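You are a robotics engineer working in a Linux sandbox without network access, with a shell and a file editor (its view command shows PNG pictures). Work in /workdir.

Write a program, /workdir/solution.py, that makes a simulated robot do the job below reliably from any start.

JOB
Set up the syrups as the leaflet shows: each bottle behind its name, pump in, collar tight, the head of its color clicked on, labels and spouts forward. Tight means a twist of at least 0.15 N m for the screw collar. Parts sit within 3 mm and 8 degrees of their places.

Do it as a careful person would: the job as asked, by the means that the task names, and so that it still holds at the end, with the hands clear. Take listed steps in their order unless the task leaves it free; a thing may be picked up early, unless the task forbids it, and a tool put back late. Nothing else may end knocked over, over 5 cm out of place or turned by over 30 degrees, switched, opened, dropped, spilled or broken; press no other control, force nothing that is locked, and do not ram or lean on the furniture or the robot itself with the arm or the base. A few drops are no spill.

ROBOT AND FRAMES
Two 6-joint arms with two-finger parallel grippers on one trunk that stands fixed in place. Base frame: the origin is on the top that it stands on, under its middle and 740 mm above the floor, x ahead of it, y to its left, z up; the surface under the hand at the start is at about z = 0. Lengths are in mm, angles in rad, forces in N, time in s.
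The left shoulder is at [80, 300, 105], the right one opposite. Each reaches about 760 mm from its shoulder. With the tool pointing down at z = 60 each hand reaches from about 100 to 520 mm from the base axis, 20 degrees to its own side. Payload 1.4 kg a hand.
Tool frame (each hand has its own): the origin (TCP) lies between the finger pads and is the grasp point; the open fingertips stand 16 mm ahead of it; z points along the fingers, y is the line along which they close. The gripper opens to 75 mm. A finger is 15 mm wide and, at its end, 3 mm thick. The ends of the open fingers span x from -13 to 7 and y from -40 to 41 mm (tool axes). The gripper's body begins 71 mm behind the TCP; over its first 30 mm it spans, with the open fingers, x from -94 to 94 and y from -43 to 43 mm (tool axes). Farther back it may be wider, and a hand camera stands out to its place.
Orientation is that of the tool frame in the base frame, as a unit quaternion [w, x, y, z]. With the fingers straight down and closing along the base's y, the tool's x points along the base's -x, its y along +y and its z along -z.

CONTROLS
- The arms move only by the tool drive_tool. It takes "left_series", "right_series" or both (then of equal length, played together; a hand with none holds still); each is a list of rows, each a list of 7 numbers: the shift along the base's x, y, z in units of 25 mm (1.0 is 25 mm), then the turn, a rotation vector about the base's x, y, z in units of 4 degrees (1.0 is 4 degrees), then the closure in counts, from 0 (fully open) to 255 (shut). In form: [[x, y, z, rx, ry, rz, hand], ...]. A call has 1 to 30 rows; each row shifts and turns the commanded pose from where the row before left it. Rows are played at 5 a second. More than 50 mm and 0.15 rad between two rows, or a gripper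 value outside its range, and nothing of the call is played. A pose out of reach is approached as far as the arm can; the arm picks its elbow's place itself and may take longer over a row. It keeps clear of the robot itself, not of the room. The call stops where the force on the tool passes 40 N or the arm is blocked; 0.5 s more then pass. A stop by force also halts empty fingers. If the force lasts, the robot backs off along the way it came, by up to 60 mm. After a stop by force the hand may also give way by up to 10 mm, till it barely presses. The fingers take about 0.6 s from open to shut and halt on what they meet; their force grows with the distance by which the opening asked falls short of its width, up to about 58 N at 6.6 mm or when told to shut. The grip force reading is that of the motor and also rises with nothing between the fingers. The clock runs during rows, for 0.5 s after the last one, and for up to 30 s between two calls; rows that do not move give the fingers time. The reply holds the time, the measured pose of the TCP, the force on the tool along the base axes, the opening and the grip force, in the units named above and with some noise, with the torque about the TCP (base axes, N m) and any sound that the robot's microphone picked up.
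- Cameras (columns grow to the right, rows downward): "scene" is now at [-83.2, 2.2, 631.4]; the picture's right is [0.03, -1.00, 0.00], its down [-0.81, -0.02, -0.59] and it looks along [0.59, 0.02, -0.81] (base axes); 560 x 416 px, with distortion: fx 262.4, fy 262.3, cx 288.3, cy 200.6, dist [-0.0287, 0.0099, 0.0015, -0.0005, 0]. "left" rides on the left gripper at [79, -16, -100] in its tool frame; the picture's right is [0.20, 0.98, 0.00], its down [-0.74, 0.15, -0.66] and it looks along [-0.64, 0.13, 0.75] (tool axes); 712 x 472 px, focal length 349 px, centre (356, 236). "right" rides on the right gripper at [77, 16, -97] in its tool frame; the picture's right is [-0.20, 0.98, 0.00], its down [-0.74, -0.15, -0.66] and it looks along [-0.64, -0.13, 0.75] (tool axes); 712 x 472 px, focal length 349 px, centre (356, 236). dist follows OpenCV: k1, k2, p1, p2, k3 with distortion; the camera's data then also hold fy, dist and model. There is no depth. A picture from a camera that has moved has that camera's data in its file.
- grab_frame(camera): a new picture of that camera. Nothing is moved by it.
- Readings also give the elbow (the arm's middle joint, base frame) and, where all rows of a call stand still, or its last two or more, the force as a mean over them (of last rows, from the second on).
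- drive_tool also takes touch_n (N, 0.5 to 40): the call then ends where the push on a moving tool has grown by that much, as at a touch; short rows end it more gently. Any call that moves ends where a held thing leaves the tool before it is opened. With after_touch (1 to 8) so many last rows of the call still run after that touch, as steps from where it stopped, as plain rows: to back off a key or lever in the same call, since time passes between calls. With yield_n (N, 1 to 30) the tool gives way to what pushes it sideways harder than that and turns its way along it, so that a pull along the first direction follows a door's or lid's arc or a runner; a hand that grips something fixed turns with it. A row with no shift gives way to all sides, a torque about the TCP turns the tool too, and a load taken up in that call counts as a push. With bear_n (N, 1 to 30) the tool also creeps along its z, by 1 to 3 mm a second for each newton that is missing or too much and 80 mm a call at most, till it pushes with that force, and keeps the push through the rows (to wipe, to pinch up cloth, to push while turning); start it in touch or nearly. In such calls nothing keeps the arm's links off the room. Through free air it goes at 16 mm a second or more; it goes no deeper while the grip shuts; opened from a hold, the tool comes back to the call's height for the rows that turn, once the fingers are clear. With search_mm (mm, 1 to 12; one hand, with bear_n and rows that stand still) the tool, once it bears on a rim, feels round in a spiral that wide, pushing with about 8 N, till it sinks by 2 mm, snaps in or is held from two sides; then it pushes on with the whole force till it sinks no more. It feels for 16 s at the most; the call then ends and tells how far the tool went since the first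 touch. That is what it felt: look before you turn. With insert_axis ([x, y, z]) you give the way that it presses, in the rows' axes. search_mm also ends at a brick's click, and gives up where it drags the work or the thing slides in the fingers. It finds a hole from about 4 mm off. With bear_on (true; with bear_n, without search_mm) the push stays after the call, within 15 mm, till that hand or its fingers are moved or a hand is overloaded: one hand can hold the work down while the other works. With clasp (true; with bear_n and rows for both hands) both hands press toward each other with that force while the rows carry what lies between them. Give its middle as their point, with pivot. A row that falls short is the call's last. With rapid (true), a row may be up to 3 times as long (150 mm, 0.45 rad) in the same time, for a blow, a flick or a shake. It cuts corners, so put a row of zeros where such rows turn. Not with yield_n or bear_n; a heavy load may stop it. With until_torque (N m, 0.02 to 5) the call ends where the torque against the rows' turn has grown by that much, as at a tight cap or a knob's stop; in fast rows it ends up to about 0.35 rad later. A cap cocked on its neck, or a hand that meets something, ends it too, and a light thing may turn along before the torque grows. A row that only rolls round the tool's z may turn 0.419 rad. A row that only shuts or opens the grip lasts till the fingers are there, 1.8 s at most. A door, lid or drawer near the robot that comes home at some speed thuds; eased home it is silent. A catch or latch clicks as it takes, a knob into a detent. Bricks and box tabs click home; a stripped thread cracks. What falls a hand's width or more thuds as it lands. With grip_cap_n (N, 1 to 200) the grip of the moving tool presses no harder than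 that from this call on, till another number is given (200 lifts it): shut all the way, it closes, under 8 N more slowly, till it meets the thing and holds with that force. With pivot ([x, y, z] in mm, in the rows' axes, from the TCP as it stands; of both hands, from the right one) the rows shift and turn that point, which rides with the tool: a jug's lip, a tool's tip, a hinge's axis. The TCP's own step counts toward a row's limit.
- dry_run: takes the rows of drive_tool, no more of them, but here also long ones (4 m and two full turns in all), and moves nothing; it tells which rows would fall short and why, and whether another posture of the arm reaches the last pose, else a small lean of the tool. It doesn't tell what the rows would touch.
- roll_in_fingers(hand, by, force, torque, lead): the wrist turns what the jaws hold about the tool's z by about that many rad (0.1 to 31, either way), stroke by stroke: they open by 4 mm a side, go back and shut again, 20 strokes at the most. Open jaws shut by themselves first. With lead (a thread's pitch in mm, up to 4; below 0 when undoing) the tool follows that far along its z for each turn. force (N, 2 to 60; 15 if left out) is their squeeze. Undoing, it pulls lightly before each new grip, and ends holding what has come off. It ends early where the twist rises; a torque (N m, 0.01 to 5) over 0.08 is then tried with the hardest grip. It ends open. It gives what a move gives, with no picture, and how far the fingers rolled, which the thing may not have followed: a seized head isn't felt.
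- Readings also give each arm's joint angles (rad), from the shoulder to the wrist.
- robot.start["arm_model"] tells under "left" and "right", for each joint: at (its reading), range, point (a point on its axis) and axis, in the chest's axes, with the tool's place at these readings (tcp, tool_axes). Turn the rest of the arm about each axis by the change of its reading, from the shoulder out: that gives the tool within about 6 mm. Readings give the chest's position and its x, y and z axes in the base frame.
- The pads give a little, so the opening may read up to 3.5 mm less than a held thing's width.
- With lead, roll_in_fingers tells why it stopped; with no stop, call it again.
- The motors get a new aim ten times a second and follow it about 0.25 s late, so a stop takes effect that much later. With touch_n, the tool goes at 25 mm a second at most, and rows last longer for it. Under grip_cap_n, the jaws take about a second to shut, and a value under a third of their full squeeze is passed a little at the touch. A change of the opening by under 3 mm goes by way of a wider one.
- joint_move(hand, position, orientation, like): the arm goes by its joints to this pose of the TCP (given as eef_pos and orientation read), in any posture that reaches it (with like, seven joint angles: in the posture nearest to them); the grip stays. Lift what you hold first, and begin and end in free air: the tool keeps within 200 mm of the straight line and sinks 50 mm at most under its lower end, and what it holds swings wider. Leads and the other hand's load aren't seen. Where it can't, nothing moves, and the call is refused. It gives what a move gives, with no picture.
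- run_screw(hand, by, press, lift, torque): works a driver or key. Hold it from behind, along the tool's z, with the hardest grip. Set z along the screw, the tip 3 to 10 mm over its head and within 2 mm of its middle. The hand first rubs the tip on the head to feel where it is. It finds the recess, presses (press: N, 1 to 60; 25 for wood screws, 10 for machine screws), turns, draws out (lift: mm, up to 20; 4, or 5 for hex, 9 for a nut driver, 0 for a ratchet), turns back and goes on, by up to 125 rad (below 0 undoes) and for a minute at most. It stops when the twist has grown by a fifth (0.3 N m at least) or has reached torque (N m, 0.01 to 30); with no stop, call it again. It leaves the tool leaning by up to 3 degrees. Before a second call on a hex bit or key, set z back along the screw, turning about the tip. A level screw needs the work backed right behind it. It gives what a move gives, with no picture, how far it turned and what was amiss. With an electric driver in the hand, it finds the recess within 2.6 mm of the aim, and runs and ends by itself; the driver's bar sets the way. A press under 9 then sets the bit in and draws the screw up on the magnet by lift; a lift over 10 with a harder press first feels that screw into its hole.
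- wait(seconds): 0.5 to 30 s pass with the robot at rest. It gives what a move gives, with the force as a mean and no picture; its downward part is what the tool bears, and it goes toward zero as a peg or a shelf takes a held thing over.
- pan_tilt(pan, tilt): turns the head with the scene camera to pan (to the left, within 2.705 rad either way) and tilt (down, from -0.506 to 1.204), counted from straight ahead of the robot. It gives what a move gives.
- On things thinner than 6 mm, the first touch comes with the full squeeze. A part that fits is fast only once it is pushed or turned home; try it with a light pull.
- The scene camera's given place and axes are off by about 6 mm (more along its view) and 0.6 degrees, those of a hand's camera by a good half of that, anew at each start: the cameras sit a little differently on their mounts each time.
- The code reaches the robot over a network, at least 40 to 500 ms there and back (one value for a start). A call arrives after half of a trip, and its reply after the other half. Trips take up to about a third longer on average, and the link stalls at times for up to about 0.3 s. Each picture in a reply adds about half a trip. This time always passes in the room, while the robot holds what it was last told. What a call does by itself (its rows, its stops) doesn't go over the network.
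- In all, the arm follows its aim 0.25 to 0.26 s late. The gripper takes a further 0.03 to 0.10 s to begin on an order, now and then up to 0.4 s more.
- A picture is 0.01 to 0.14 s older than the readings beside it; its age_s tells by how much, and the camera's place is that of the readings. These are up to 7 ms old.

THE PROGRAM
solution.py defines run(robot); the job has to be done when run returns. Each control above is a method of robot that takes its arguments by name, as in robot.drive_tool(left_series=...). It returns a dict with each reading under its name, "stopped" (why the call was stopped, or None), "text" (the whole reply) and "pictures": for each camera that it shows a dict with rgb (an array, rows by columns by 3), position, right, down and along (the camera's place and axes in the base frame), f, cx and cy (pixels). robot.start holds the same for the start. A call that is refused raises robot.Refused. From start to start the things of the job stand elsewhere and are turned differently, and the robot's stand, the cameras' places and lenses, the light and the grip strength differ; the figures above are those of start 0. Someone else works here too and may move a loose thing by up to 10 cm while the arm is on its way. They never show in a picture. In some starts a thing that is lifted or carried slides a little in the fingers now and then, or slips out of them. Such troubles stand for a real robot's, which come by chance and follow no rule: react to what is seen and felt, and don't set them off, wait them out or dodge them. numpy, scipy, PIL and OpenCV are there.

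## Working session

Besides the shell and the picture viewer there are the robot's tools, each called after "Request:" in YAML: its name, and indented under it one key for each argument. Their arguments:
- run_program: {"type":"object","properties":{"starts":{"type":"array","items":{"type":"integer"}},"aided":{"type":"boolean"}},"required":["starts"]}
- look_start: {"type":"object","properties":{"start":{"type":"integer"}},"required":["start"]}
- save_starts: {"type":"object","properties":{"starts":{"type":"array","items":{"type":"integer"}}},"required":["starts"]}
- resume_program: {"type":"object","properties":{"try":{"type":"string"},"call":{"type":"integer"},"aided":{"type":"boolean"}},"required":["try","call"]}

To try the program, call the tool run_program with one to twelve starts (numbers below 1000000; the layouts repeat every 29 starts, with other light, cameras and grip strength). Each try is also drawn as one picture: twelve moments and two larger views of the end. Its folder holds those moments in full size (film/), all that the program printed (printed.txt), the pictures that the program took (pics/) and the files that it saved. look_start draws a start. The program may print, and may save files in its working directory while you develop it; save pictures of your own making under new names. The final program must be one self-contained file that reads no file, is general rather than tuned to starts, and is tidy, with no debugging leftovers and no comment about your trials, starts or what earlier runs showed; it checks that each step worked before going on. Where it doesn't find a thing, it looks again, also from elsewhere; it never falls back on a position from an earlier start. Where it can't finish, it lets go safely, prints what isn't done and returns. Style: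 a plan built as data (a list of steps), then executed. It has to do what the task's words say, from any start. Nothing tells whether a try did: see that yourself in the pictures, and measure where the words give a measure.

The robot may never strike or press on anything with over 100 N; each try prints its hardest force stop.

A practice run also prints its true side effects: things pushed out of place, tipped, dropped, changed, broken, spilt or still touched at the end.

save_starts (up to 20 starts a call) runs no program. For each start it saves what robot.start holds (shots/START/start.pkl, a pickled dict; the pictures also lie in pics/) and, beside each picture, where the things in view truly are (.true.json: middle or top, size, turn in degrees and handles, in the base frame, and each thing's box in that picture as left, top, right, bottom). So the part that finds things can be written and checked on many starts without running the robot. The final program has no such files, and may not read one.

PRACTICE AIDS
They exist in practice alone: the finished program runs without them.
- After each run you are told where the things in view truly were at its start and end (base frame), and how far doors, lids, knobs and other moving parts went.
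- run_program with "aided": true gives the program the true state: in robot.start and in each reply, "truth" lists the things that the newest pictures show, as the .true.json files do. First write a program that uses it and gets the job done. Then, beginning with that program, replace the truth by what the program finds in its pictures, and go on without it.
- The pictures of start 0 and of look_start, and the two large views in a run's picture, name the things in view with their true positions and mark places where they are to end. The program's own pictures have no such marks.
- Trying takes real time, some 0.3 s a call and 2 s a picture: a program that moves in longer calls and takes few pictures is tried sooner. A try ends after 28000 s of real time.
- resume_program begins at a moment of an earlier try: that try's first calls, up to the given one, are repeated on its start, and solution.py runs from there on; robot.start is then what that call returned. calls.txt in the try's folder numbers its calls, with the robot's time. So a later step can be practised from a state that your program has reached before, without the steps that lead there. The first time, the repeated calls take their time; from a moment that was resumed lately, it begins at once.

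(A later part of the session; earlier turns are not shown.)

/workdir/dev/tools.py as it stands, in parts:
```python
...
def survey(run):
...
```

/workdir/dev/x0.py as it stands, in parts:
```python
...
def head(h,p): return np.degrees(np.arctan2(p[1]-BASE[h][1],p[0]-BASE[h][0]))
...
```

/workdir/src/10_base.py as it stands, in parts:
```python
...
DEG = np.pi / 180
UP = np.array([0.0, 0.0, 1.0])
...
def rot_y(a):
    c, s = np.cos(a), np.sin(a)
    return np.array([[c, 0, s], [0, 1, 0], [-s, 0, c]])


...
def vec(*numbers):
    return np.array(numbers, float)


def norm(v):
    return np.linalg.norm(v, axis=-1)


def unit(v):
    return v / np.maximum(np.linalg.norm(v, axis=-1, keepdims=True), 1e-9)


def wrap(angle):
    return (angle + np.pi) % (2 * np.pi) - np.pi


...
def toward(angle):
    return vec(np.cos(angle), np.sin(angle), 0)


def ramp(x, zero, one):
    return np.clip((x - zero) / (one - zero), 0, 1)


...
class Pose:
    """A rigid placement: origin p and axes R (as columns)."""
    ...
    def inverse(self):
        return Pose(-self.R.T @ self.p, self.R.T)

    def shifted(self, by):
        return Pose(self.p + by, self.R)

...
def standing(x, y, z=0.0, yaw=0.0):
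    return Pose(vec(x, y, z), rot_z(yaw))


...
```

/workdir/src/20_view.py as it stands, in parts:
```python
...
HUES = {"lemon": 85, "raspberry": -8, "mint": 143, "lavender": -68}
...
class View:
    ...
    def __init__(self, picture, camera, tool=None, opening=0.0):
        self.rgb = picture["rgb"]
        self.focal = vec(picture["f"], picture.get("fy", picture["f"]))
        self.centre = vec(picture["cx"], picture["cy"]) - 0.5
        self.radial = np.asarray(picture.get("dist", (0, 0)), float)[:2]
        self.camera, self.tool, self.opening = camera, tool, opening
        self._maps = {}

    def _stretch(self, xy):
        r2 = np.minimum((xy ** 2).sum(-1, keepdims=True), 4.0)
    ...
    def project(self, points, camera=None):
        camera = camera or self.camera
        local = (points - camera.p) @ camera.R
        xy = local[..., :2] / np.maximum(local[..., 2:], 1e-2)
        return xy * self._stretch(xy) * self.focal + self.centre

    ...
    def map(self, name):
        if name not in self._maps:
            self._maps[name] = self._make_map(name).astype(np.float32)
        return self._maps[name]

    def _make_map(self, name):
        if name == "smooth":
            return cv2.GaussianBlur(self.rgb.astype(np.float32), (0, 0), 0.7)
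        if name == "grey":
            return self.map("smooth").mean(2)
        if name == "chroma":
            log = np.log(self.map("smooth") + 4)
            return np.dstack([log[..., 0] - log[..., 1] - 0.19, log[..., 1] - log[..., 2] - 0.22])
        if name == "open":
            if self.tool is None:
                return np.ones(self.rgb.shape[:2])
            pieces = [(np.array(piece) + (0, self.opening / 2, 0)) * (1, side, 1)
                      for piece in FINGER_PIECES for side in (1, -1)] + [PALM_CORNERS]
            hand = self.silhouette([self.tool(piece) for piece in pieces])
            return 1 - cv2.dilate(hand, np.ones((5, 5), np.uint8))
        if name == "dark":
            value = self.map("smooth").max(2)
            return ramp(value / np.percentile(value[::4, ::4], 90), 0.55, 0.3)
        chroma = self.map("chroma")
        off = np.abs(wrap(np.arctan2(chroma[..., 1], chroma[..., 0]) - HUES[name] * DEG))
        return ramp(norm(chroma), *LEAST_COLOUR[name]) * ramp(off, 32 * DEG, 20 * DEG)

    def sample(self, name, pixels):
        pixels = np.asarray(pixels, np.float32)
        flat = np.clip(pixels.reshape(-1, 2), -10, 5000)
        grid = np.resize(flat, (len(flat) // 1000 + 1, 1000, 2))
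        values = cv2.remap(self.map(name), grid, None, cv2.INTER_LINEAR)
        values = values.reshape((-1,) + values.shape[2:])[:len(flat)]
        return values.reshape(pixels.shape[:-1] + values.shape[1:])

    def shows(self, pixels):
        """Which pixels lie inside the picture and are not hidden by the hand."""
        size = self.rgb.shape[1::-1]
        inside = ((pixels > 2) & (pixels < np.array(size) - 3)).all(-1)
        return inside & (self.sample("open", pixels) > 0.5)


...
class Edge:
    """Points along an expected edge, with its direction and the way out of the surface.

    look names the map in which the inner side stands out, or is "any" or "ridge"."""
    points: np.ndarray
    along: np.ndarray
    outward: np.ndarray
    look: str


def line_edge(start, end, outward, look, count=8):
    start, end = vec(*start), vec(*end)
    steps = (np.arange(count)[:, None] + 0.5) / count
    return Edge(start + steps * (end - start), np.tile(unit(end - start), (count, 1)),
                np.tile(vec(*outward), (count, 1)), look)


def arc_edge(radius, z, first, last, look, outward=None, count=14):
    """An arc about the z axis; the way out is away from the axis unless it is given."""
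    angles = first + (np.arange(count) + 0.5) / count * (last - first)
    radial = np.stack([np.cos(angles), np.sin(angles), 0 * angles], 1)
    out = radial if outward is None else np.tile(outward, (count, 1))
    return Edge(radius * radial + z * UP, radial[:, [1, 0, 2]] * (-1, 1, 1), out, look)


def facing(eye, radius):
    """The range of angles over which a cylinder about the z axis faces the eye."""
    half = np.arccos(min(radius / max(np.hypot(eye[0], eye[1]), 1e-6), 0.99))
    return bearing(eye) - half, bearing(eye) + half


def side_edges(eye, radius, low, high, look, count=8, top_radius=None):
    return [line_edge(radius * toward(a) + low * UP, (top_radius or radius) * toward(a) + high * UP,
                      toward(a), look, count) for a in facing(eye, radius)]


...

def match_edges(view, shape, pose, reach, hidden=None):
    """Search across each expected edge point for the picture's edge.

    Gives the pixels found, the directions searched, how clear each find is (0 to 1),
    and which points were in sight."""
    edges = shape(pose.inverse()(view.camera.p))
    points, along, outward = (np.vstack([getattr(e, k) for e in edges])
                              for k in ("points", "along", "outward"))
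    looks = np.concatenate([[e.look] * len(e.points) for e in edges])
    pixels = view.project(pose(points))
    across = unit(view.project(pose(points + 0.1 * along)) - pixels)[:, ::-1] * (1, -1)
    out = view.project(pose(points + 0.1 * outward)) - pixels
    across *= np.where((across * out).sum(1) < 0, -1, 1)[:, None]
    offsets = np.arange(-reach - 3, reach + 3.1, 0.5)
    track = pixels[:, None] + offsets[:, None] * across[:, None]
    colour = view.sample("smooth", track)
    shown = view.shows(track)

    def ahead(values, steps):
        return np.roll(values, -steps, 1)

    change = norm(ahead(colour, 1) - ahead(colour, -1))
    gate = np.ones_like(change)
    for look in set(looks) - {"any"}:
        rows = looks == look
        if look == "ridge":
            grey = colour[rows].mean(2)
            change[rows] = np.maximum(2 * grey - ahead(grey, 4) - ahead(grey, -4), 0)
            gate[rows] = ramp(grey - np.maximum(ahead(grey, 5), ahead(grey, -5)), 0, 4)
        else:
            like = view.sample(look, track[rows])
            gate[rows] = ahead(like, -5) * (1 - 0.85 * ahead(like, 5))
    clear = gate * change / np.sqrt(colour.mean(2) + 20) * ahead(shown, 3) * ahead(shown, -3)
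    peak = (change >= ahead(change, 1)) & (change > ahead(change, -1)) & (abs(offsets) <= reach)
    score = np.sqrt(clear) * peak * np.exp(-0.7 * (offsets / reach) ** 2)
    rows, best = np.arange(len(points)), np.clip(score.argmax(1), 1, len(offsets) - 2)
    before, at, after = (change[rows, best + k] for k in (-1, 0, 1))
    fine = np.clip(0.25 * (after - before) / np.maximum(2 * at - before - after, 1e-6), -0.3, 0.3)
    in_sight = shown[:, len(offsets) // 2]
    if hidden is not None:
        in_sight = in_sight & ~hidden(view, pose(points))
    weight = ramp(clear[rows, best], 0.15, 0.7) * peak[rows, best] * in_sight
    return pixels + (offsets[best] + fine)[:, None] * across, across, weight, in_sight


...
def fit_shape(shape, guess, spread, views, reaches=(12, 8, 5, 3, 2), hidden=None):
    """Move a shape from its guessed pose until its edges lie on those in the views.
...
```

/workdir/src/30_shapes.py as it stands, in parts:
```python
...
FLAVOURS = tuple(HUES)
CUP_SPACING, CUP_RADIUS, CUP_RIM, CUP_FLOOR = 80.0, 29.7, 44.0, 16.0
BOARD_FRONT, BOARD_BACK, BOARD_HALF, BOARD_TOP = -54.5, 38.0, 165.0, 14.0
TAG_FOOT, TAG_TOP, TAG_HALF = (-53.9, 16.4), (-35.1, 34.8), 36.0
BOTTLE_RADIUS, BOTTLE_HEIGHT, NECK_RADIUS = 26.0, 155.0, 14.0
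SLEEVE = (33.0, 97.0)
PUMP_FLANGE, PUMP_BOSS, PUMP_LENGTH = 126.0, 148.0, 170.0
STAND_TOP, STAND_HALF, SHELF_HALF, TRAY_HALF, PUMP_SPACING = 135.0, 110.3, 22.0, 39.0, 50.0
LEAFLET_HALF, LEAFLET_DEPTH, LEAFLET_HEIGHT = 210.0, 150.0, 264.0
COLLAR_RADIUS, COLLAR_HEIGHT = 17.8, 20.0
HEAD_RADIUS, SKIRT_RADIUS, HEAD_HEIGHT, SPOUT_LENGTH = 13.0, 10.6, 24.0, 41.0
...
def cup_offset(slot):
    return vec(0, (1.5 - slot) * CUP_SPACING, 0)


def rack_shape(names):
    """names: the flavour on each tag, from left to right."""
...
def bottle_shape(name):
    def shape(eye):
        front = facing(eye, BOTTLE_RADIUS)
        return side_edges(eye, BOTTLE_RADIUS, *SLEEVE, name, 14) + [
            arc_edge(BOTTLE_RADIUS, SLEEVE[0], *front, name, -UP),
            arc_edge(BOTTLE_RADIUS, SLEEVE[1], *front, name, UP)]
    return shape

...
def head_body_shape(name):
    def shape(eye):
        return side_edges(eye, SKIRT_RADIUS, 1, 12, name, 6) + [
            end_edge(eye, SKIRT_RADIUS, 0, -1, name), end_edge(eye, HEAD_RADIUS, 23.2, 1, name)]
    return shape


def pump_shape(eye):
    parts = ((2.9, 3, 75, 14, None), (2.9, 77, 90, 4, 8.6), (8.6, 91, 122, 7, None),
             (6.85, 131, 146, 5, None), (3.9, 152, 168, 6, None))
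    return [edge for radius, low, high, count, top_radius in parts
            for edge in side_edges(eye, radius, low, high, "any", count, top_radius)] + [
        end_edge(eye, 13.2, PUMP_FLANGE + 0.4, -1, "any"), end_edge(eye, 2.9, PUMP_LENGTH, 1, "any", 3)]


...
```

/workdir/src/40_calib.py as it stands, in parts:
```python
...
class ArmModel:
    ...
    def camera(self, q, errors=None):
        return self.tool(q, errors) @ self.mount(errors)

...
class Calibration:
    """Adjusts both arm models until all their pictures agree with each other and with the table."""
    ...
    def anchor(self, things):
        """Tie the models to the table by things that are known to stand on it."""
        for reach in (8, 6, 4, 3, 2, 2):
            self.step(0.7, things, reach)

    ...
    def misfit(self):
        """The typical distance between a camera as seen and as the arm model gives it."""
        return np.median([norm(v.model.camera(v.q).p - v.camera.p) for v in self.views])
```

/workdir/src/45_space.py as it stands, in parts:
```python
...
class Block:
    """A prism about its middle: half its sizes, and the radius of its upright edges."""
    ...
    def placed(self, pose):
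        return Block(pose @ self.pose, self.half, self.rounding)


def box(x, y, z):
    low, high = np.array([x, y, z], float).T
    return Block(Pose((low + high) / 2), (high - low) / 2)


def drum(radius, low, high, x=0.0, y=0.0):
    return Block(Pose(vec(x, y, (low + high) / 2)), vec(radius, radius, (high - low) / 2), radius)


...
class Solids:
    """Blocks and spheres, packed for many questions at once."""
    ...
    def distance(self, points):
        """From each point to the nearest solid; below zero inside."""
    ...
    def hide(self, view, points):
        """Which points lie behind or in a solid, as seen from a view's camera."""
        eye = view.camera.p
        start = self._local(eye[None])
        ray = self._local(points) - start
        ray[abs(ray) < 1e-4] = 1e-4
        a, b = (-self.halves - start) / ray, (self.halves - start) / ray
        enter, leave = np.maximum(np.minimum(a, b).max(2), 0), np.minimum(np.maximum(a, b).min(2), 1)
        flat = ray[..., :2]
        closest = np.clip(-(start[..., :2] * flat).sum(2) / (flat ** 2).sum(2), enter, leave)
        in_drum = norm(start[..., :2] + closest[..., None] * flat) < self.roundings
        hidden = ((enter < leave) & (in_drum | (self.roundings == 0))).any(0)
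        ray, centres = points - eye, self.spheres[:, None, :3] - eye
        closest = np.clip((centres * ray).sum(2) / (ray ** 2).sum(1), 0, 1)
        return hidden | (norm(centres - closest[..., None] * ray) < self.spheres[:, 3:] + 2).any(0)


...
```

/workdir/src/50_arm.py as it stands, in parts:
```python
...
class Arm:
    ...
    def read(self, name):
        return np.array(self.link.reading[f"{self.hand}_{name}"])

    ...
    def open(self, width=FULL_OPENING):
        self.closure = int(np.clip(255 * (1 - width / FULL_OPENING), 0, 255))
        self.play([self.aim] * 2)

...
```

View /workdir/tmp/a.png

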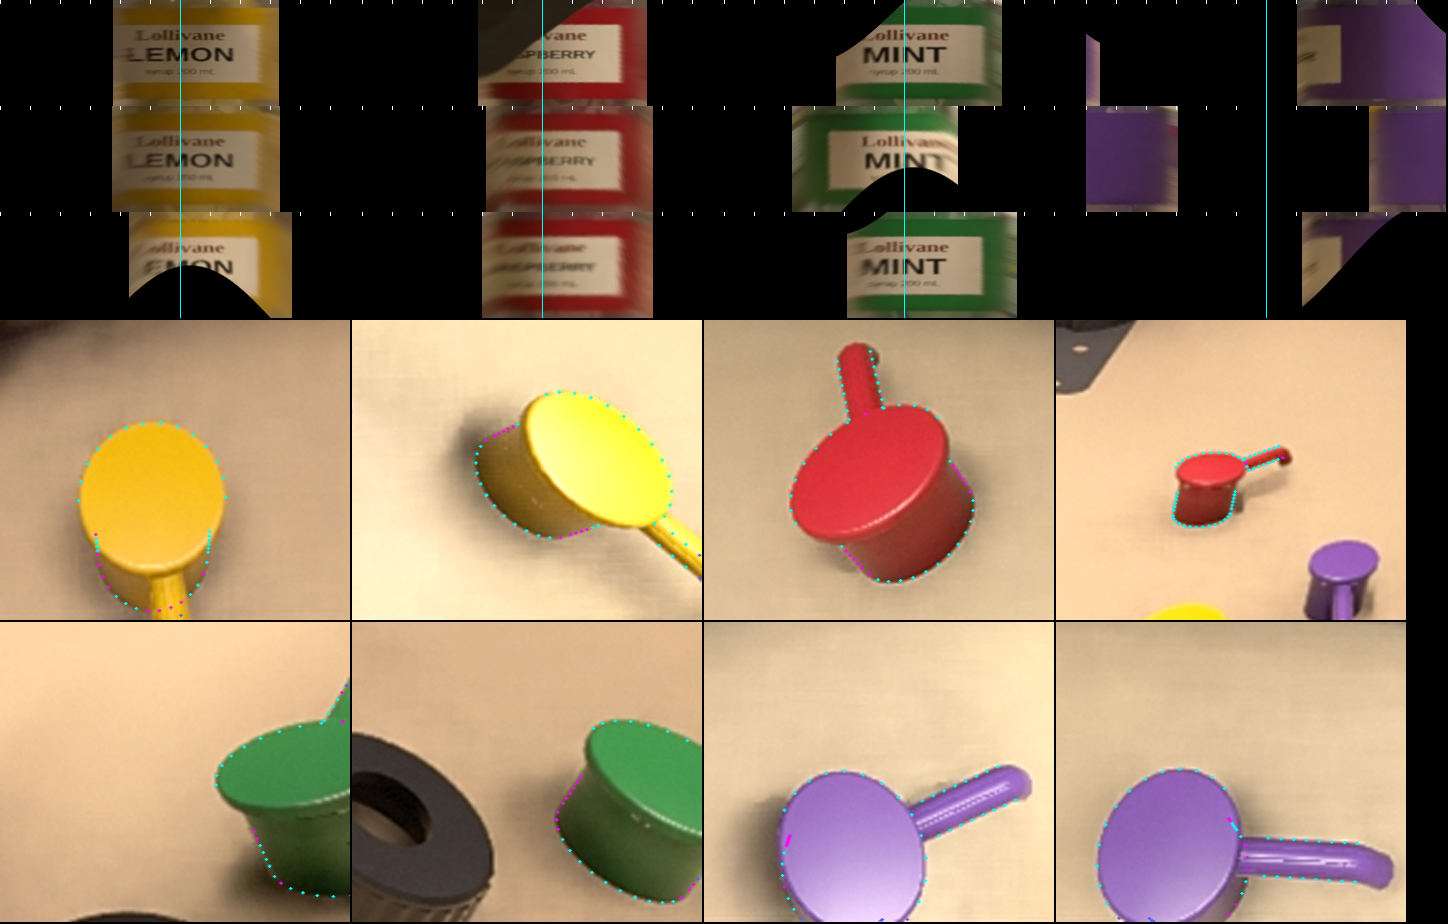

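```bash
cd /workdir; python3 - <<'E'
s=open('src/30_shapes.py').read()
s=s.replace('''def pump_shape(eye):''','''def spout_shape(name):
    def shape(eye):
        root, tip = vec(-17, 0, 18.6), vec(-35, 0, 18.1)
        side = unit(np.cross(tip - root, eye - root))
        return [line_edge(root + 3 * out, tip + 3 * out, out, name) for out in (side, -side)]
    return shape


def head_shape(name):
    body, spout = head_body_shape(name), spout_shape(name)
    return lambda eye: body(eye) + spout(eye)


def pump_shape(eye):''')
s=s.replace("SLEEVE = (33.0, 97.0)","SLEEVE, LABEL_HALF = (33.0, 97.0), 77.5 * DEG")
open('src/30_shapes.py','w').write(s)

s=open('src/20_view.py').read()
s=s.replace('''        self._maps = {}

''','''        self.arms = np.zeros((0, 4))    # spheres of the arms that may stand in the way
        self._maps = {}

''',1)
s=s.replace('''        chroma = self.map("chroma")
        off''','''        if name == "colour":
            return np.max([self.map(flavour) for flavour in HUES], 0)
        chroma = self.map("chroma")
        off''')
a=s.index("def match_edges(");b=s.index("    offsets = np.arange(-reach")
s=s[:a]+'''def drawn_edges(view, shape, pose):
    """A shape's edge points, their pixels, the way out across the edge in the picture, their looks."""
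    edges = shape(pose.inverse()(view.camera.p))
    points, along, outward = (np.vstack([getattr(e, k) for e in edges])
                              for k in ("points", "along", "outward"))
    pixels, ahead, outside = view.project(pose([points, points + 0.1 * along, points + 0.1 * unit(outward)]))
    across = unit(ahead - pixels)[:, ::-1] * (1, -1)
    across *= np.where((across * (outside - pixels)).sum(1) < 0, -1, 1)[:, None]
    return pose(points), pixels, across, np.concatenate([[e.look] * len(e.points) for e in edges])


def match_edges(view, shape, pose, reach, hidden=None):
    """Search across each expected edge point for the picture's edge.

    Gives the pixels found, the directions searched, how clear each find is (0 to 1),
    and which points were in sight."""
    points, pixels, across, looks = drawn_edges(view, shape, pose)
'''+s[b:]
s=s.replace("~hidden(view, pose(points))","~hidden(view, points)")
s=s.rstrip('\n')+'''


def edge_evidence(view, shape, pose, slack, hidden, shifts=np.zeros((1, 3))):
    """For each shift of a shape: how many of its points have an edge within slack mm,
    and how many are in sight, as shares of all its points."""
    points, _, across, looks = drawn_edges(view, shape, pose)
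    keep = np.flatnonzero(looks != "ridge")
    keep = keep[::len(keep) // 24] if len(shifts) > 1 else keep
    points, looks = points[keep], looks[keep]
    width = np.maximum(slack * view.focal[0] / norm(points - view.camera.p), 2.0)
    step = (across[keep] * width[:, None])[:, None]
    pixels = view.project(points[:, None] + shifts)
    seen = view.shows(pixels - step) & view.shows(pixels + step)
    if seen.any():
        seen &= ~(hidden(view, points.mean(0) + shifts) if len(shifts) > 1 else hidden(view, points)[:, None])
    evidence = np.zeros(seen.shape)
    for look in set(looks[seen.any(1)]):
        at, out = pixels[looks == look], step[looks == look]
        if look == "any":
            along = out[..., ::-1] * (1, -1)
            inner, outer, before, after = view.sample("smooth", [at - out, at + out, at - along, at + along])
            contrast = (norm(outer - inner) - 1.5 * norm(after - before)) / np.sqrt(inner.mean(2) + 20)
            evidence[looks == look] = ramp(contrast, 0.3, 1.5)
        else:
            inner, outer = view.sample(look, [at - out, at + out])
            evidence[looks == look] = np.maximum(inner - outer, 0)
    return (evidence * seen).mean(0), seen.mean(0)


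'''
open('src/20_view.py','w').write(s)

s=open('src/45_space.py').read()
s=s.replace("self.spheres[:, None, :3] - eye","view.arms[:, None, :3] - eye").replace("< self.spheres[:, 3:] + 2)","< view.arms[:, 3:] + 2)")
s=s.replace("Which points lie behind or in a solid,","Which points lie in a block or behind a block or an arm,").replace(" as seen from a view's camera."," as a view shows them.")
open('src/45_space.py','w').write(s)
E
cat > src/55_things.py <<'E'
# ------------------------------------------------------------------ things

LEAFLET_LEAN = np.arctan2(LEAFLET_DEPTH, LEAFLET_HEIGHT)
BLOCKS = {
    "bottle": [drum(BOTTLE_RADIUS, 0, 120), drum(21, 120, 133), drum(NECK_RADIUS, 133, BOTTLE_HEIGHT)],
    "pump": [drum(3, 0, 78), drum(9, 78, PUMP_FLANGE), drum(13, PUMP_FLANGE, PUMP_FLANGE + 2),
             drum(7, PUMP_FLANGE, PUMP_BOSS), drum(4, PUMP_BOSS, PUMP_LENGTH)],
    "collar": [drum(COLLAR_RADIUS, 0, COLLAR_HEIGHT)],
    "head": [drum(HEAD_RADIUS, 0, HEAD_HEIGHT), box((-SPOUT_LENGTH, -10), (-3.5, 3.5), (11, 22))],
    "rack": [box((BOARD_FRONT, BOARD_BACK), (-BOARD_HALF, BOARD_HALF), (0, BOARD_TOP)),
             Block(Pose(vec(-42, 0, 23), rot_y(45 * DEG)), vec(4, 158, 14))]
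    + [drum(CUP_RADIUS + 1, BOARD_TOP, CUP_RIM, *cup_offset(slot)[:2]) for slot in range(4)],
    "stand": [box((-TRAY_HALF, TRAY_HALF), (-STAND_HALF, STAND_HALF), (0, 5)),
              box((-SHELF_HALF, SHELF_HALF), (-STAND_HALF, STAND_HALF), (STAND_TOP - 5, STAND_TOP))]
    + [box((-SHELF_HALF, SHELF_HALF), (y - 3, y + 3), (0, STAND_TOP)) for y in (-107.5, 107.5)],
    "leaflet": [Block(Pose(vec(LEAFLET_DEPTH / 2 + 5, 0, LEAFLET_HEIGHT / 2), rot_y(LEAFLET_LEAN)),
                      vec(8, LEAFLET_HALF, np.hypot(LEAFLET_DEPTH, LEAFLET_HEIGHT) / 2)),
                box((0, 195), (-LEAFLET_HALF, LEAFLET_HALF), (0, 5))],
}


class Thing:
    """A thing on the table, or in a host that takes it along: another thing or a hand."""

    def __init__(self, kind, shape, flavour=""):
        self.kind, self.shape, self.flavour = kind, shape, flavour
        self.has_corners = kind not in ("bottle", "pump", "collar")
        self.host, self.local = None, standing(0, 0)

    def __str__(self):
        return f"{self.flavour} {self.kind}".strip()

    @property
    def pose(self):
        return self.host.pose @ self.local if self.host else self.local

    @pose.setter
    def pose(self, pose):
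        self.local = self.host.pose.inverse() @ pose if self.host else pose

    def hand_to(self, host):
        pose = self.pose
        self.host = host
        self.pose = pose

    def rides_on(self, host):
        return self.host is host or isinstance(self.host, Thing) and self.host.rides_on(host)

    def blocks(self, pose=None):
        pose = pose or self.pose
        return [block.placed(pose) for block in BLOCKS[self.kind]]


# ----------------------------------------------------------------- finding

TABLE_LOW, TABLE_HIGH = vec(70, -630), vec(700, 630)
SURE = 0.45     # the share of a shape's edges that has to show


def nearest_views(views, shape, pose, count):
    """The views that show most of a shape, and from closest."""
    def worth(view):
        points = drawn_edges(view, shape, pose)[0]
        return view.shows(view.project(points)).mean() / norm(points.mean(0) - view.camera.p)

    worths = np.array([worth(view) for view in views])
    return [views[k] for k in np.argsort(-worths)[:count] if worths[k] > 0]


def presence(shape, pose, views, solids):
    """How well a shape's edges show at a pose (0 to 1), and how much of it the views hold in all."""
    total = np.sum([edge_evidence(v, shape, pose, 2.5, solids.hide) for v in views] + [[[0], [0]]], 0)
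    return total[0, 0] / (total[1, 0] + 0.15), total[1, 0]


def search(shape, views, solids, yaws=(0.0,), step=6.0, low=TABLE_LOW, high=TABLE_HIGH):
    """Where a shape stands on the table: (presence, pose) of each likely place, the best first."""
    side = 18
    shifts = step * (np.mgrid[:side, :side, :1].reshape(3, -1).T - (side / 2, side / 2, 0))
    tiles = [np.arange(a, b, side * step) + side * step / 2 for a, b in zip(low, high)]
    guesses = []
    for x, y in itertools.product(*tiles):
        places = vec(x, y, 0) + shifts
        free = (solids.distance(places + 12 * UP) > 8) & (places[:, :2] <= high).all(1)
        worths = np.array([v.shows(v.project(places + 30 * UP)).mean() / norm(v.camera.p - (x, y, 0))
                           for v in views])
        near = [views[k] for k in np.argsort(-worths)[:6] if worths[k] > 0]
        for yaw in yaws if near else ():
            met, seen = np.sum([edge_evidence(v, shape, standing(x, y, 0, yaw), 0.7 * step, solids.hide, shifts)
                                for v in near], 0)
            scores = free * met / (seen + 0.4)
            guesses += [(scores[k], standing(*places[k], yaw)) for k in np.argsort(-scores)[:12]]
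    tried, found = [], []
    for score, guess in sorted(guesses, key=lambda entry: -entry[0]):
        if score < 0.2 or len(tried) == 10:
            break
        if all(norm(guess.p - other.p) > 3 * step for other in tried):
            tried.append(guess)
            near = nearest_views(views, shape, guess, 6)
            if near:
                spread = (step, step, 0, 0, 0, 4 * (len(yaws) > 1))
                pose = fit_shape(shape, guess, spread, near, hidden=solids.hide).pose
                found.append((presence(shape, pose, near, solids)[0], pose))
    return sorted(found, key=lambda entry: -entry[0])


def spout_yaw(head, views, solids):
    yaws = np.arange(0, 360, 5) * DEG
    shape, views = spout_shape(head.flavour), nearest_views(views, head.shape, head.pose, 5)
    return yaws[np.argmax([presence(shape, standing(*head.pose.p, yaw), views, solids)[0] for yaw in yaws])]


def label_yaw(bottle, views, solids):
    """A bottle's yaw from where its sleeve shows and where the label covers it, and the doubt left."""
    angles = np.arange(360) * DEG
    around = np.array([toward(a) for a in angles])
    votes = np.zeros(360)
    for view in views:
        rings = bottle.pose(np.outer((91, 78, 64, 52), UP))[:, None] + BOTTLE_RADIUS * around
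        pixels = view.project(rings)
        sleeve = view.sample(bottle.flavour, pixels)
        seen = view.shows(pixels) & ~solids.hide(view, rings.reshape(-1, 3)).reshape(4, -1)
        to_eye = view.camera.p - rings[2]
        weight = ramp((unit(to_eye) * around).sum(1), 0.2, 0.7) * (200 / norm(to_eye)) ** 2
        votes += weight * seen[0] * (seen[1:] * (sleeve[0] * (1 - sleeve[1:]) - sleeve[1:])).mean(0)
    covered = abs(wrap(angles[:, None] + np.pi - angles)) < LABEL_HALF
    scores = covered @ votes
    likely = angles[scores >= scores.max() - max(0.8 * abs(votes).max(), 1e-6)]
    yaw = np.angle(np.exp(1j * likely).sum())
    return yaw, abs(wrap(likely - yaw)).max()


def tag_names(rack, views):
    """The flavours on the rack's tags, from left to right."""
    x, z = np.mean([TAG_FOOT, TAG_TOP], 0)
    spots = rack([[cup_offset(slot) + (x + d, y, z + d) for y in range(-30, 31, 10) for d in (-6, 6)]
                  for slot in range(4)])
    seen = {name: sum((v.sample(name, v.project(spots)) * v.shows(v.project(spots))).sum(1) for v in views)
            for name in FLAVOURS}
    return max(itertools.permutations(FLAVOURS),
               key=lambda names: sum(seen[name][slot] for slot, name in enumerate(names)))


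E
cat > tmp/det.py <<'E'
exec(open('/workdir/dev/tools.py').read())
M,V,S,T=survey(sys.argv[1])
t=time.time();C=Calibration(list(M.values()),V);print(len(C.points),'misfit',C.misfit(),time.time()-t)
fixed=[drum(50,0,650,-15)]+[b for y in(300,-300) for b in(box((20,100),(y-103,y+103),(0,8)),drum(55,0,130,60,y))]
things=[]
def go(kind,shape,n=1,fl='',**k):
    t=time.time();so=Solids(fixed+[b for x in things for b in x.blocks()]);F=search(shape,V,so,**k)
    print(kind,fl,'%.1fs'%(time.time()-t),*['%.2f(%.0f %.0f %.0f)'%(s,*p.p[:2],p.yaw/DEG) for s,p in F[:6]])
    for s,p in F[:n]:
        x=Thing(kind,shape,fl);x.pose=p;things.append(x)
        if kind=='bottle': print('    label',np.array(label_yaw(x,V,so))/DEG)
        if kind=='head': print('    spout',spout_yaw(x,V,so)/DEG)
        if kind=='rack': print('    ',tag_names(p,V))
go('leaflet',leaflet_shape,yaws=np.arange(-21,22,3)*DEG,step=12)
go('rack',rack_shape(['colour']*4),yaws=np.arange(-28,29,4)*DEG,step=10)
for f in FLAVOURS: go('bottle',bottle_shape(f),fl=f,step=9)
go('stand',stand_shape,yaws=np.arange(-50,51,5)*DEG,step=10)
go('collar',collar_shape,4)
for f in FLAVOURS: go('head',head_body_shape(f),fl=f)
print([(t['name'][-6:],t['centre'][:2],t['yaw']+90) for t in T if 'syrup pump'!=t['name']])
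E
python3 tmp/det.py 018
```

```text
525 misfit 0.18153271001569182 7.080948352813721
leaflet  8.7s 0.44(542 -65 2) 0.36(535 -166 -4) 0.33(317 -127 -2) 0.33(318 -68 0) 0.32(568 -44 -9) 0.31(524 -276 -4)
rack  14.5s 0.43(378 -91 0) 0.32(378 -9 0) 0.27(378 -51 0) 0.25(379 -147 0) 0.24(377 46 1) 0.22(381 71 -2)
     ('lemon', 'raspberry', 'mint', 'lavender')
bottle lemon 1.0s 0.26(530 359 0)
    label [15.5  6.5]
bottle raspberry 0.9s 0.26(388 215 0)
    label [-19.5   2.5]
bottle mint 1.0s 0.31(492 92 0)
    label [9.5 5.5]
bottle lavender 1.0s 0.35(383 135 0)
    label [166.   3.]
stand  21.2s 0.58(550 -382 -2) 0.43(576 -397 -11) 0.36(522 -388 16) 0.26(596 -366 -30) 0.16(437 191 35) 0.15(504 -18 -23)
collar  3.1s 0.52(308 -309 0) 0.41(412 -458 0) 0.40(282 -455 0) 0.35(417 -298 0) 0.32(417 -306 0) 0.26(221 -241 0)
head lemon 3.3s 0.48(238 -122 0)
    spout 55.0
head raspberry 3.1s 0.49(254 59 0)
    spout 14.999999999999998
head mint 2.7s 0.49(225 -236 0)
    spout 70.0
head lavender 2.4s 0.43(256 -27 0)
    spout 330.0
[('bottle', [540.0, 361.0], 19.0), ('bottle', [396.0, 218.0], -24.0), ('bottle', [503.0, 95.0], 7.0), ('bottle', [386.0, 135.0], 163.0), ('collar', [313.0, -310.0], -29.0), ('p head', [236.0, -136.0], 57.0), ('collar', [428.0, -306.0], 14.0), ('p head', [245.0, 57.0], 16.0), ('collar', [287.0, -455.0], -30.0), ('p head', [227.0, -253.0], 70.0), ('collar', [422.0, -461.0], -10.0), ('p head', [247.0, -20.0], -28.0), (' stand', [568.0, -398.0], -4.0)]
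```

```bash
cd /workdir; python3 - <<'E'
s=open('src/30_shapes.py').read()
s=s.replace('''        front = facing(eye, BOTTLE_RADIUS)
        return side_edges(eye, BOTTLE_RADIUS, *SLEEVE, name, 14) + [
            arc_edge(BOTTLE_RADIUS, SLEEVE[0], *front, name, -UP),
            arc_edge(BOTTLE_RADIUS, SLEEVE[1], *front, name, UP)]
''','''        front, (low, high) = facing(eye, BOTTLE_RADIUS), SLEEVE
        sides = ((low + 1, low + 8, name, 4), (low + 10, high - 14, "any", 8), (high - 12, high - 1, name, 5))
        return [edge for side in sides for edge in side_edges(eye, BOTTLE_RADIUS, *side)] + [
            arc_edge(BOTTLE_RADIUS, low, *front, name + " on syrup", -UP),
            arc_edge(BOTTLE_RADIUS, high, *front, name + " on syrup", UP)]
''')
open('src/30_shapes.py','w').write(s)
s=open('src/20_view.py').read()
s=s.replace('like = view.sample(look, track[rows])','like = view.sample(look.split()[0], track[rows])')
s=s.replace("(1 - 0.85 * ahead(like, 5))","(1 - (0.5 if \"syrup\" in look else 0.85) * ahead(like, 5))")
s=s.replace('''view.sample(look, [at - out, at + out])
            evidence[looks == look] = np.maximum(inner - outer, 0)''','''view.sample(look.split()[0], [at - out, at + out])
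            evidence[looks == look] = np.maximum(inner - outer * (0.2 if "syrup" in look else 1), 0)''')
s=s.replace('''stands out, or is "any" or "ridge"."""''','''stands out, or is "any" or "ridge".
    With " on syrup" after it, the outer side may have much the same colour."""''')
open('src/20_view.py','w').write(s)
s=open('src/55_things.py').read()
s=s.replace("low=TABLE_LOW, high=TABLE_HIGH):","low=TABLE_LOW, high=TABLE_HIGH, rise=0.0):").replace("spread = (step, step, 0,","spread = (step, step, rise,")
s=s.replace('''the best first."""
    side''','''the best first.

    rise: how far the table's height may be off."""
    side''')
s=s.replace('''    return sorted(found, key=lambda entry: -entry[0])
''','''    found.sort(key=lambda entry: -entry[0])
    return [(score, pose) for k, (score, pose) in enumerate(found)
            if all(norm((pose.p - other.p)[:2]) > 22 for _, other in found[:k])]
''')
open('src/55_things.py','w').write(s)
s=open('src/40_calib.py').read()
s=s.replace('''        for reach in (8, 6, 4, 3, 2, 2):
''','''        drop = np.median([thing.pose.p[2] for thing in things]) * UP
        self.points -= drop
        for model in self.models:
            model.errors[6:9] -= drop
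        for view in self.views:
            view.camera = view.camera.shifted(-drop)
        for thing in things:
            thing.pose = thing.pose.shifted(-thing.pose.p[2] * UP)
        for reach in (10, 8, 6, 4, 3, 2, 2):
''')
open('src/40_calib.py','w').write(s)
s=open('tmp/det.py').read()
a=s.index("go('leaflet'");b=s.index("print([(t[")
s=s[:a]+'''for f in FLAVOURS: go('bottle',bottle_shape(f),fl=f,step=7,rise=10)
go('rack',rack_shape(['colour']*4),yaws=np.arange(-24,25,4)*DEG,step=10,rise=10)
C.anchor(things);print(C.misfit())
for f in FLAVOURS: go('head',head_body_shape(f),fl=f)
go('collar',collar_shape,4)
go('leaflet',leaflet_shape,yaws=np.arange(-21,22,3)*DEG,step=12)
go('stand',stand_shape,yaws=np.arange(-50,51,5)*DEG,step=10)
for x in things:
    if x.kind=='head': x.has_corners=False
C.anchor(things);print(C.misfit())
for x in things:
    so=Solids(fixed+[b for y in things if y is not x for b in y.blocks()])
    print(x,x.pose.p,round(x.pose.yaw/DEG,1),np.array([presence(x.shape,x.pose,[v],so) for v in nearest_views(V,x.shape,x.pose,6)]).T.round(2).tolist())
for m in M.values(): e=m.errors;print('   ',e[:6]/DEG,e[6:9],e[9:12]/DEG,e[12:15],e[15:]/DEG)
'''+s[b:]
open('tmp/det.py','w').write(s)
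E
python3 tmp/det.py 018
```

```text
525 misfit 0.18153271001569182 8.383835554122925
bottle lemon 2.7s 0.60(538 361 0) 0.23(383 135 0) 0.23(332 40 0) 0.19(353 28 0)
    label [20.  3.]
bottle raspberry 2.3s 0.49(393 218 0) 0.24(383 135 0) 0.19(325 -59 0) 0.18(385 190 0)
    label [-24.5   1.5]
bottle mint 2.5s 0.57(500 95 0) 0.24(383 135 0) 0.22(553 113 0) 0.17(325 -146 0) 0.16(336 -124 0)
    label [9.5 3.5]
bottle lavender 3.2s 0.66(383 135 0) 0.27(403 125 0) 0.25(571 -88 0) 0.23(392 160 0) 0.22(567 -65 0) 0.20(357 -215 0)
    label [164.5   2.5]
rack  12.6s 0.67(381 -90 -0) 0.50(381 -10 -0) 0.41(381 -49 -0) 0.37(381 70 -0) 0.37(381 -149 -0) 0.36(380 -250 -0)
     ('lemon', 'raspberry', 'mint', 'lavender')
0.30904285683720767
head lemon 1.8s 0.72(242 -124 0)
    spout 55.0
head raspberry 2.1s 0.65(257 61 0) 0.19(613 -18 0) 0.18(582 -15 0)
    spout 14.999999999999998
head mint 2.6s 0.53(230 -241 0) 0.23(570 -44 0) 0.22(604 -49 0)
    spout 70.0
head lavender 2.7s 0.72(258 -27 0) 0.26(561 -73 0) 0.20(594 -80 0)
    spout 330.0
collar  3.0s 0.93(312 -310 0) 0.88(427 -306 0) 0.88(420 -462 0) 0.86(285 -456 0) 0.24(589 -88 0) 0.24(207 565 0)
leaflet  12.1s 0.95(547 -61 0) 0.62(547 -168 -1) 0.53(548 -109 -0) 0.51(545 -214 -2) 0.51(596 -69 10) 0.48(578 -31 -10)
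stand  22.7s 0.79(567 -399 -4) 0.40(591 -407 -21) 0.36(532 -394 15) 0.35(575 -359 4) 0.27(552 22 17) 0.22(546 -27 16)
0.3070502689877047
lemon bottle [538.87 360.78   0.  ] 0.0 [[0.59, 0.67, 0.61, 0.66, 0.63, 0.61], [1.0, 1.0, 1.0, 0.84, 0.69, 1.0]]
raspberry bottle [396.08 217.76   0.  ] 0.0 [[0.21, 0.57, 0.65, 0.58, 0.38, 0.38], [0.87, 1.0, 1.0, 1.0, 0.53, 0.53]]
mint bottle [502.34  94.71   0.  ] 0.0 [[0.55, 0.56, 0.48, 0.51, 0.4, 0.55], [1.0, 1.0, 1.0, 1.0, 0.94, 1.0]]
lavender bottle [385.91 134.86   0.  ] 0.0 [[0.47, 0.54, 0.69, 0.72, 0.59, 0.4], [0.89, 1.0, 1.0, 1.0, 0.81, 0.68]]
rack [383.7  -90.19   0.  ] 0.0 [[0.66, 0.55, 0.52, 0.52, 0.6, 0.64], [0.94, 1.0, 0.76, 0.96, 0.85, 0.61]]
lemon head [ 242.63 -124.25    0.  ] 0.0 [[0.68, 0.52, 0.39, 0.66, 0.8, 0.8], [1.0, 1.0, 1.0, 1.0, 0.68, 0.85]]
raspberry head [258.35  60.67   0.  ] 0.0 [[0.53, 0.69, 0.57, 0.51, 0.6, 0.46], [1.0, 1.0, 1.0, 1.0, 0.42, 0.48]]
mint head [ 230.81 -240.83    0.  ] 0.0 [[0.55, 0.47, 0.35, 0.32, 0.28, 0.25], [1.0, 0.75, 0.42, 0.48, 0.65, 0.05]]
lavender head [259.04 -26.58   0.  ] 0.0 [[0.71, 0.64, 0.7, 0.64, 0.63, 0.62], [1.0, 0.78, 1.0, 1.0, 0.9, 0.95]]
collar [ 313.02 -310.07    0.  ] 0.0 [[0.86, 0.84, 0.87, 0.79, 0.76, 0.83], [1.0, 1.0, 1.0, 1.0, 0.48, 0.71]]
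collar [ 428.21 -306.38    0.  ] 0.0 [[0.82, 0.79, 0.72, 0.85, 0.81, 0.87], [0.96, 1.0, 1.0, 1.0, 1.0, 1.0]]
collar [ 421.86 -462.31    0.  ] 0.0 [[0.87, 0.84, 0.82, 0.76, 0.81, 0.87], [1.0, 1.0, 1.0, 1.0, 1.0, 1.0]]
collar [ 285.98 -456.17    0.  ] 0.0 [[0.85, 0.85, 0.85, 0.65, 0.75], [1.0, 1.0, 1.0, 0.62, 0.46]]
leaflet [548.6  -60.35   0.  ] 0.1 [[0.82, 0.8, 0.78, 0.8, 0.82, 0.74], [0.75, 0.62, 0.53, 0.6, 0.67, 0.43]]
stand [ 567.99 -398.46    0.  ] -3.8 [[0.69, 0.71, 0.6, 0.69, 0.68, 0.71], [0.93, 0.88, 0.68, 0.86, 0.51, 0.64]]
    [ 0.05  0.42 -0.62 -0.05 -0.01  0.32] [-1.2  -1.11 -1.54] [-0.02 -0.77  0.  ] [-4.44  2.46  1.32] [-0.34  0.18 -0.05]
    [-0.14 -0.58 -0.5  -1.48 -0.36  1.22] [-5.72 -0.94  1.22] [-0.24  0.07 -0.  ] [-0.9  -2.66 -0.78] [-0.09  0.17  0.24]
[('bottle', [540.0, 361.0], 19.0), ('bottle', [396.0, 218.0], -24.0), ('bottle', [503.0, 95.0], 7.0), ('bottle', [386.0, 135.0], 163.0), ('collar', [313.0, -310.0], -29.0), ('p head', [236.0, -136.0], 57.0), ('collar', [428.0, -306.0], 14.0), ('p head', [245.0, 57.0], 16.0), ('collar', [287.0, -455.0], -30.0), ('p head', [227.0, -253.0], 70.0), ('collar', [422.0, -461.0], -10.0), ('p head', [247.0, -20.0], -28.0), (' stand', [568.0, -398.0], -4.0)]
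```

Request:
run_program:
  starts: [14,20,28,25]
  aided: true

```text
start 14: the program ran to its end; ended at 126 s after 61 calls; force stops 0; side effects: none; picture: runs/019_start14/film.png
truly, at the start (base frame, mm): lemon syrup bottle middle [443.0, 365.0, 78.0], turned -97.0 degrees; syrup pump middle [517.0, -304.0, 94.0], turned -102.0 degrees; raspberry syrup bottle middle [488.0, 261.0, 78.0], turned -68.0 degrees; syrup pump middle [507.0, -353.0, 94.0], turned -102.0 degrees; mint syrup bottle middle [497.0, 109.0, 78.0], turned -94.0 degrees; syrup pump middle [496.0, -402.0, 94.0], turned -102.0 degrees; lavender syrup bottle middle [376.0, 234.0, 78.0], turned -174.0 degrees; syrup pump middle [485.0, -451.0, 94.0], turned -102.0 degrees; screw collar middle [380.0, -247.0, 10.0], turned 13.0 degrees; pump head middle [224.0, -89.0, 12.0], turned -99.0 degrees; screw collar middle [499.0, -212.0, 10.0], turned -64.0 degrees; pump head middle [167.0, 1.0, 12.0], turned 145.0 degrees; screw collar middle [264.0, -337.0, 10.0], turned 118.0 degrees; pump head middle [244.0, -211.0, 12.0], turned -46.0 degrees; screw collar middle [328.0, -408.0, 10.0], turned -81.0 degrees; pump head middle [264.0, 78.0, 12.0], turned -154.0 degrees
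truly, at the end (base frame, mm): lemon syrup bottle middle [443.0, 365.0, 78.0], turned -97.0 degrees; syrup pump middle [517.0, -304.0, 94.0], turned -102.0 degrees; raspberry syrup bottle middle [488.0, 261.0, 78.0], turned -68.0 degrees; syrup pump middle [507.0, -353.0, 94.0], turned -102.0 degrees; mint syrup bottle middle [497.0, 109.0, 78.0], turned -94.0 degrees; syrup pump middle [496.0, -402.0, 94.0], turned -102.0 degrees; lavender syrup bottle middle [376.0, 234.0, 78.0], turned -174.0 degrees; syrup pump middle [485.0, -451.0, 94.0], turned -102.0 degrees; screw collar middle [380.0, -247.0, 10.0], turned 13.0 degrees; pump head middle [224.0, -89.0, 12.0], turned -99.0 degrees; screw collar middle [499.0, -212.0, 10.0], turned -64.0 degrees; pump head middle [167.0, 1.0, 12.0], turned 145.0 degrees; screw collar middle [264.0, -337.0, 10.0], turned 118.0 degrees; pump head middle [244.0, -211.0, 12.0], turned -46.0 degrees; screw collar middle [328.0, -408.0, 10.0], turned -81.0 degrees; pump head middle [264.0, 78.0, 12.0], turned -154.0 degrees

start 20: the program ran to its end; ended at 110 s after 61 calls; force stops 0; side effects: none; picture: runs/019_start20/film.png
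truly, at the start (base frame, mm): lemon syrup bottle middle [457.0, 429.0, 78.0], turned -124.0 degrees; syrup pump middle [401.0, -289.0, 94.0], turned -68.0 degrees; raspberry syrup bottle middle [319.0, 322.0, 78.0], turned -87.0 degrees; syrup pump middle [421.0, -336.0, 94.0], turned -68.0 degrees; mint syrup bottle middle [394.0, 137.0, 78.0], turned 9.0 degrees; syrup pump middle [440.0, -382.0, 94.0], turned -68.0 degrees; lavender syrup bottle middle [243.0, 198.0, 78.0], turned -70.0 degrees; syrup pump middle [459.0, -428.0, 94.0], turned -68.0 degrees; screw collar middle [290.0, -245.0, 10.0], turned -115.0 degrees; pump head middle [169.0, -80.0, 12.0], turned -106.0 degrees; screw collar middle [171.0, -316.0, 10.0], turned -88.0 degrees; pump head middle [103.0, 52.0, 12.0], turned -83.0 degrees; screw collar middle [309.0, -377.0, 10.0], turned -67.0 degrees; pump head middle [139.0, -148.0, 12.0], turned -21.0 degrees; screw collar middle [228.0, -453.0, 10.0], turned -97.0 degrees; pump head middle [175.0, -13.0, 12.0], turned -97.0 degrees
truly, at the end (base frame, mm): lemon syrup bottle middle [457.0, 429.0, 78.0], turned -124.0 degrees; syrup pump middle [401.0, -289.0, 94.0], turned -68.0 degrees; raspberry syrup bottle middle [319.0, 322.0, 78.0], turned -87.0 degrees; syrup pump middle [421.0, -336.0, 94.0], turned -68.0 degrees; mint syrup bottle middle [394.0, 137.0, 78.0], turned 9.0 degrees; syrup pump middle [440.0, -382.0, 94.0], turned -68.0 degrees; lavender syrup bottle middle [243.0, 198.0, 78.0], turned -70.0 degrees; syrup pump middle [459.0, -428.0, 94.0], turned -68.0 degrees; screw collar middle [290.0, -245.0, 10.0], turned -115.0 degrees; pump head middle [169.0, -80.0, 12.0], turned -106.0 degrees; screw collar middle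 [171.0, -316.0, 10.0], turned -88.0 degrees; pump head middle [103.0, 52.0, 12.0], turned -83.0 degrees; screw collar middle [309.0, -377.0, 10.0], turned -67.0 degrees; pump head middle [139.0, -148.0, 12.0], turned -21.0 degrees; screw collar middle [228.0, -453.0, 10.0], turned -97.0 degrees; pump head middle [175.0, -13.0, 12.0], turned -97.0 degrees

start 28: the program ran to its end; ended at 127 s after 61 calls; force stops 0; side effects: none; picture: runs/019_start28/film.png
truly, at the start (base frame, mm): lemon syrup bottle middle [395.0, 438.0, 78.0], turned 65.0 degrees; syrup pump middle [483.0, -274.0, 94.0], turned -56.0 degrees; raspberry syrup bottle middle [542.0, 362.0, 78.0], turned -168.0 degrees; syrup pump middle [511.0, -316.0, 94.0], turned -56.0 degrees; mint syrup bottle middle [494.0, 256.0, 78.0], turned -89.0 degrees; syrup pump middle [538.0, -357.0, 94.0], turned -56.0 degrees; lavender syrup bottle middle [399.0, 251.0, 78.0], turned -69.0 degrees; syrup pump middle [566.0, -399.0, 94.0], turned -56.0 degrees; screw collar middle [469.0, -98.0, 10.0], turned -121.0 degrees; pump head middle [264.0, 16.0, 12.0], turned 10.0 degrees; screw collar middle [263.0, -262.0, 10.0], turned -70.0 degrees; pump head middle [124.0, 81.0, 12.0], turned 15.0 degrees; screw collar middle [364.0, -289.0, 10.0], turned -64.0 degrees; pump head middle [262.0, -144.0, 12.0], turned -88.0 degrees; screw collar middle [379.0, -443.0, 10.0], turned -54.0 degrees; pump head middle [227.0, 165.0, 12.0], turned -148.0 degrees
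truly, at the end (base frame, mm): lemon syrup bottle middle [395.0, 438.0, 78.0], turned 65.0 degrees; syrup pump middle [483.0, -274.0, 94.0], turned -56.0 degrees; raspberry syrup bottle middle [542.0, 362.0, 78.0], turned -168.0 degrees; syrup pump middle [511.0, -316.0, 94.0], turned -56.0 degrees; mint syrup bottle middle [494.0, 256.0, 78.0], turned -89.0 degrees; syrup pump middle [538.0, -357.0, 94.0], turned -56.0 degrees; lavender syrup bottle middle [399.0, 251.0, 78.0], turned -69.0 degrees; syrup pump middle [566.0, -399.0, 94.0], turned -56.0 degrees; screw collar middle [469.0, -98.0, 10.0], turned -121.0 degrees; pump head middle [264.0, 16.0, 12.0], turned 10.0 degrees; screw collar middle [263.0, -262.0, 10.0], turned -70.0 degrees; pump head middle [124.0, 81.0, 12.0], turned 15.0 degrees; screw collar middle [364.0, -289.0, 10.0], turned -64.0 degrees; pump head middle [262.0, -144.0, 12.0], turned -88.0 degrees; screw collar middle [379.0, -443.0, 10.0], turned -54.0 degrees; pump head middle [227.0, 165.0, 12.0], turned -148.0 degrees

start 25: the program ran to its end; ended at 135 s after 61 calls; force stops 0; side effects: none; picture: runs/019_start25/film.png
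truly, at the start (base frame, mm): lemon syrup bottle middle [439.0, 450.0, 78.0], turned -107.0 degrees; syrup pump middle [505.0, -219.0, 94.0], turned -96.0 degrees; raspberry syrup bottle middle [561.0, 385.0, 78.0], turned -78.0 degrees; syrup pump middle [501.0, -268.0, 94.0], turned -96.0 degrees; mint syrup bottle middle [428.0, 357.0, 78.0], turned -88.0 degrees; syrup pump middle [497.0, -320.0, 94.0], turned -85.0 degrees; lavender syrup bottle middle [328.0, 320.0, 78.0], turned -121.0 degrees; syrup pump middle [491.0, -369.0, 94.0], turned -95.0 degrees; screw collar middle [337.0, -147.0, 10.0], turned 172.0 degrees; pump head middle [264.0, 37.0, 12.0], turned -108.0 degrees; screw collar middle [410.0, -180.0, 10.0], turned -78.0 degrees; pump head middle [252.0, 219.0, 12.0], turned 39.0 degrees; screw collar middle [252.0, -284.0, 10.0], turned -122.0 degrees; pump head middle [267.0, -48.0, 12.0], turned -108.0 degrees; screw collar middle [351.0, -277.0, 10.0], turned -2.0 degrees; pump head middle [213.0, 93.0, 12.0], turned -98.0 degrees
truly, at the end (base frame, mm): lemon syrup bottle middle [439.0, 450.0, 78.0], turned -107.0 degrees; syrup pump middle [505.0, -219.0, 94.0], turned -96.0 degrees; raspberry syrup bottle middle [561.0, 385.0, 78.0], turned -78.0 degrees; syrup pump middle [501.0, -268.0, 94.0], turned -96.0 degrees; mint syrup bottle middle [428.0, 357.0, 78.0], turned -88.0 degrees; syrup pump middle [497.0, -320.0, 94.0], turned -85.0 degrees; lavender syrup bottle middle [328.0, 320.0, 78.0], turned -121.0 degrees; syrup pump middle [491.0, -369.0, 94.0], turned -96.0 degrees; screw collar middle [337.0, -147.0, 10.0], turned 172.0 degrees; pump head middle [264.0, 37.0, 12.0], turned -108.0 degrees; screw collar middle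 [410.0, -180.0, 10.0], turned -78.0 degrees; pump head middle [252.0, 219.0, 12.0], turned 39.0 degrees; screw collar middle [252.0, -284.0, 10.0], turned -122.0 degrees; pump head middle [267.0, -48.0, 12.0], turned -108.0 degrees; screw collar middle [351.0, -277.0, 10.0], turned -2.0 degrees; pump head middle [213.0, 93.0, 12.0], turned -98.0 degrees
```

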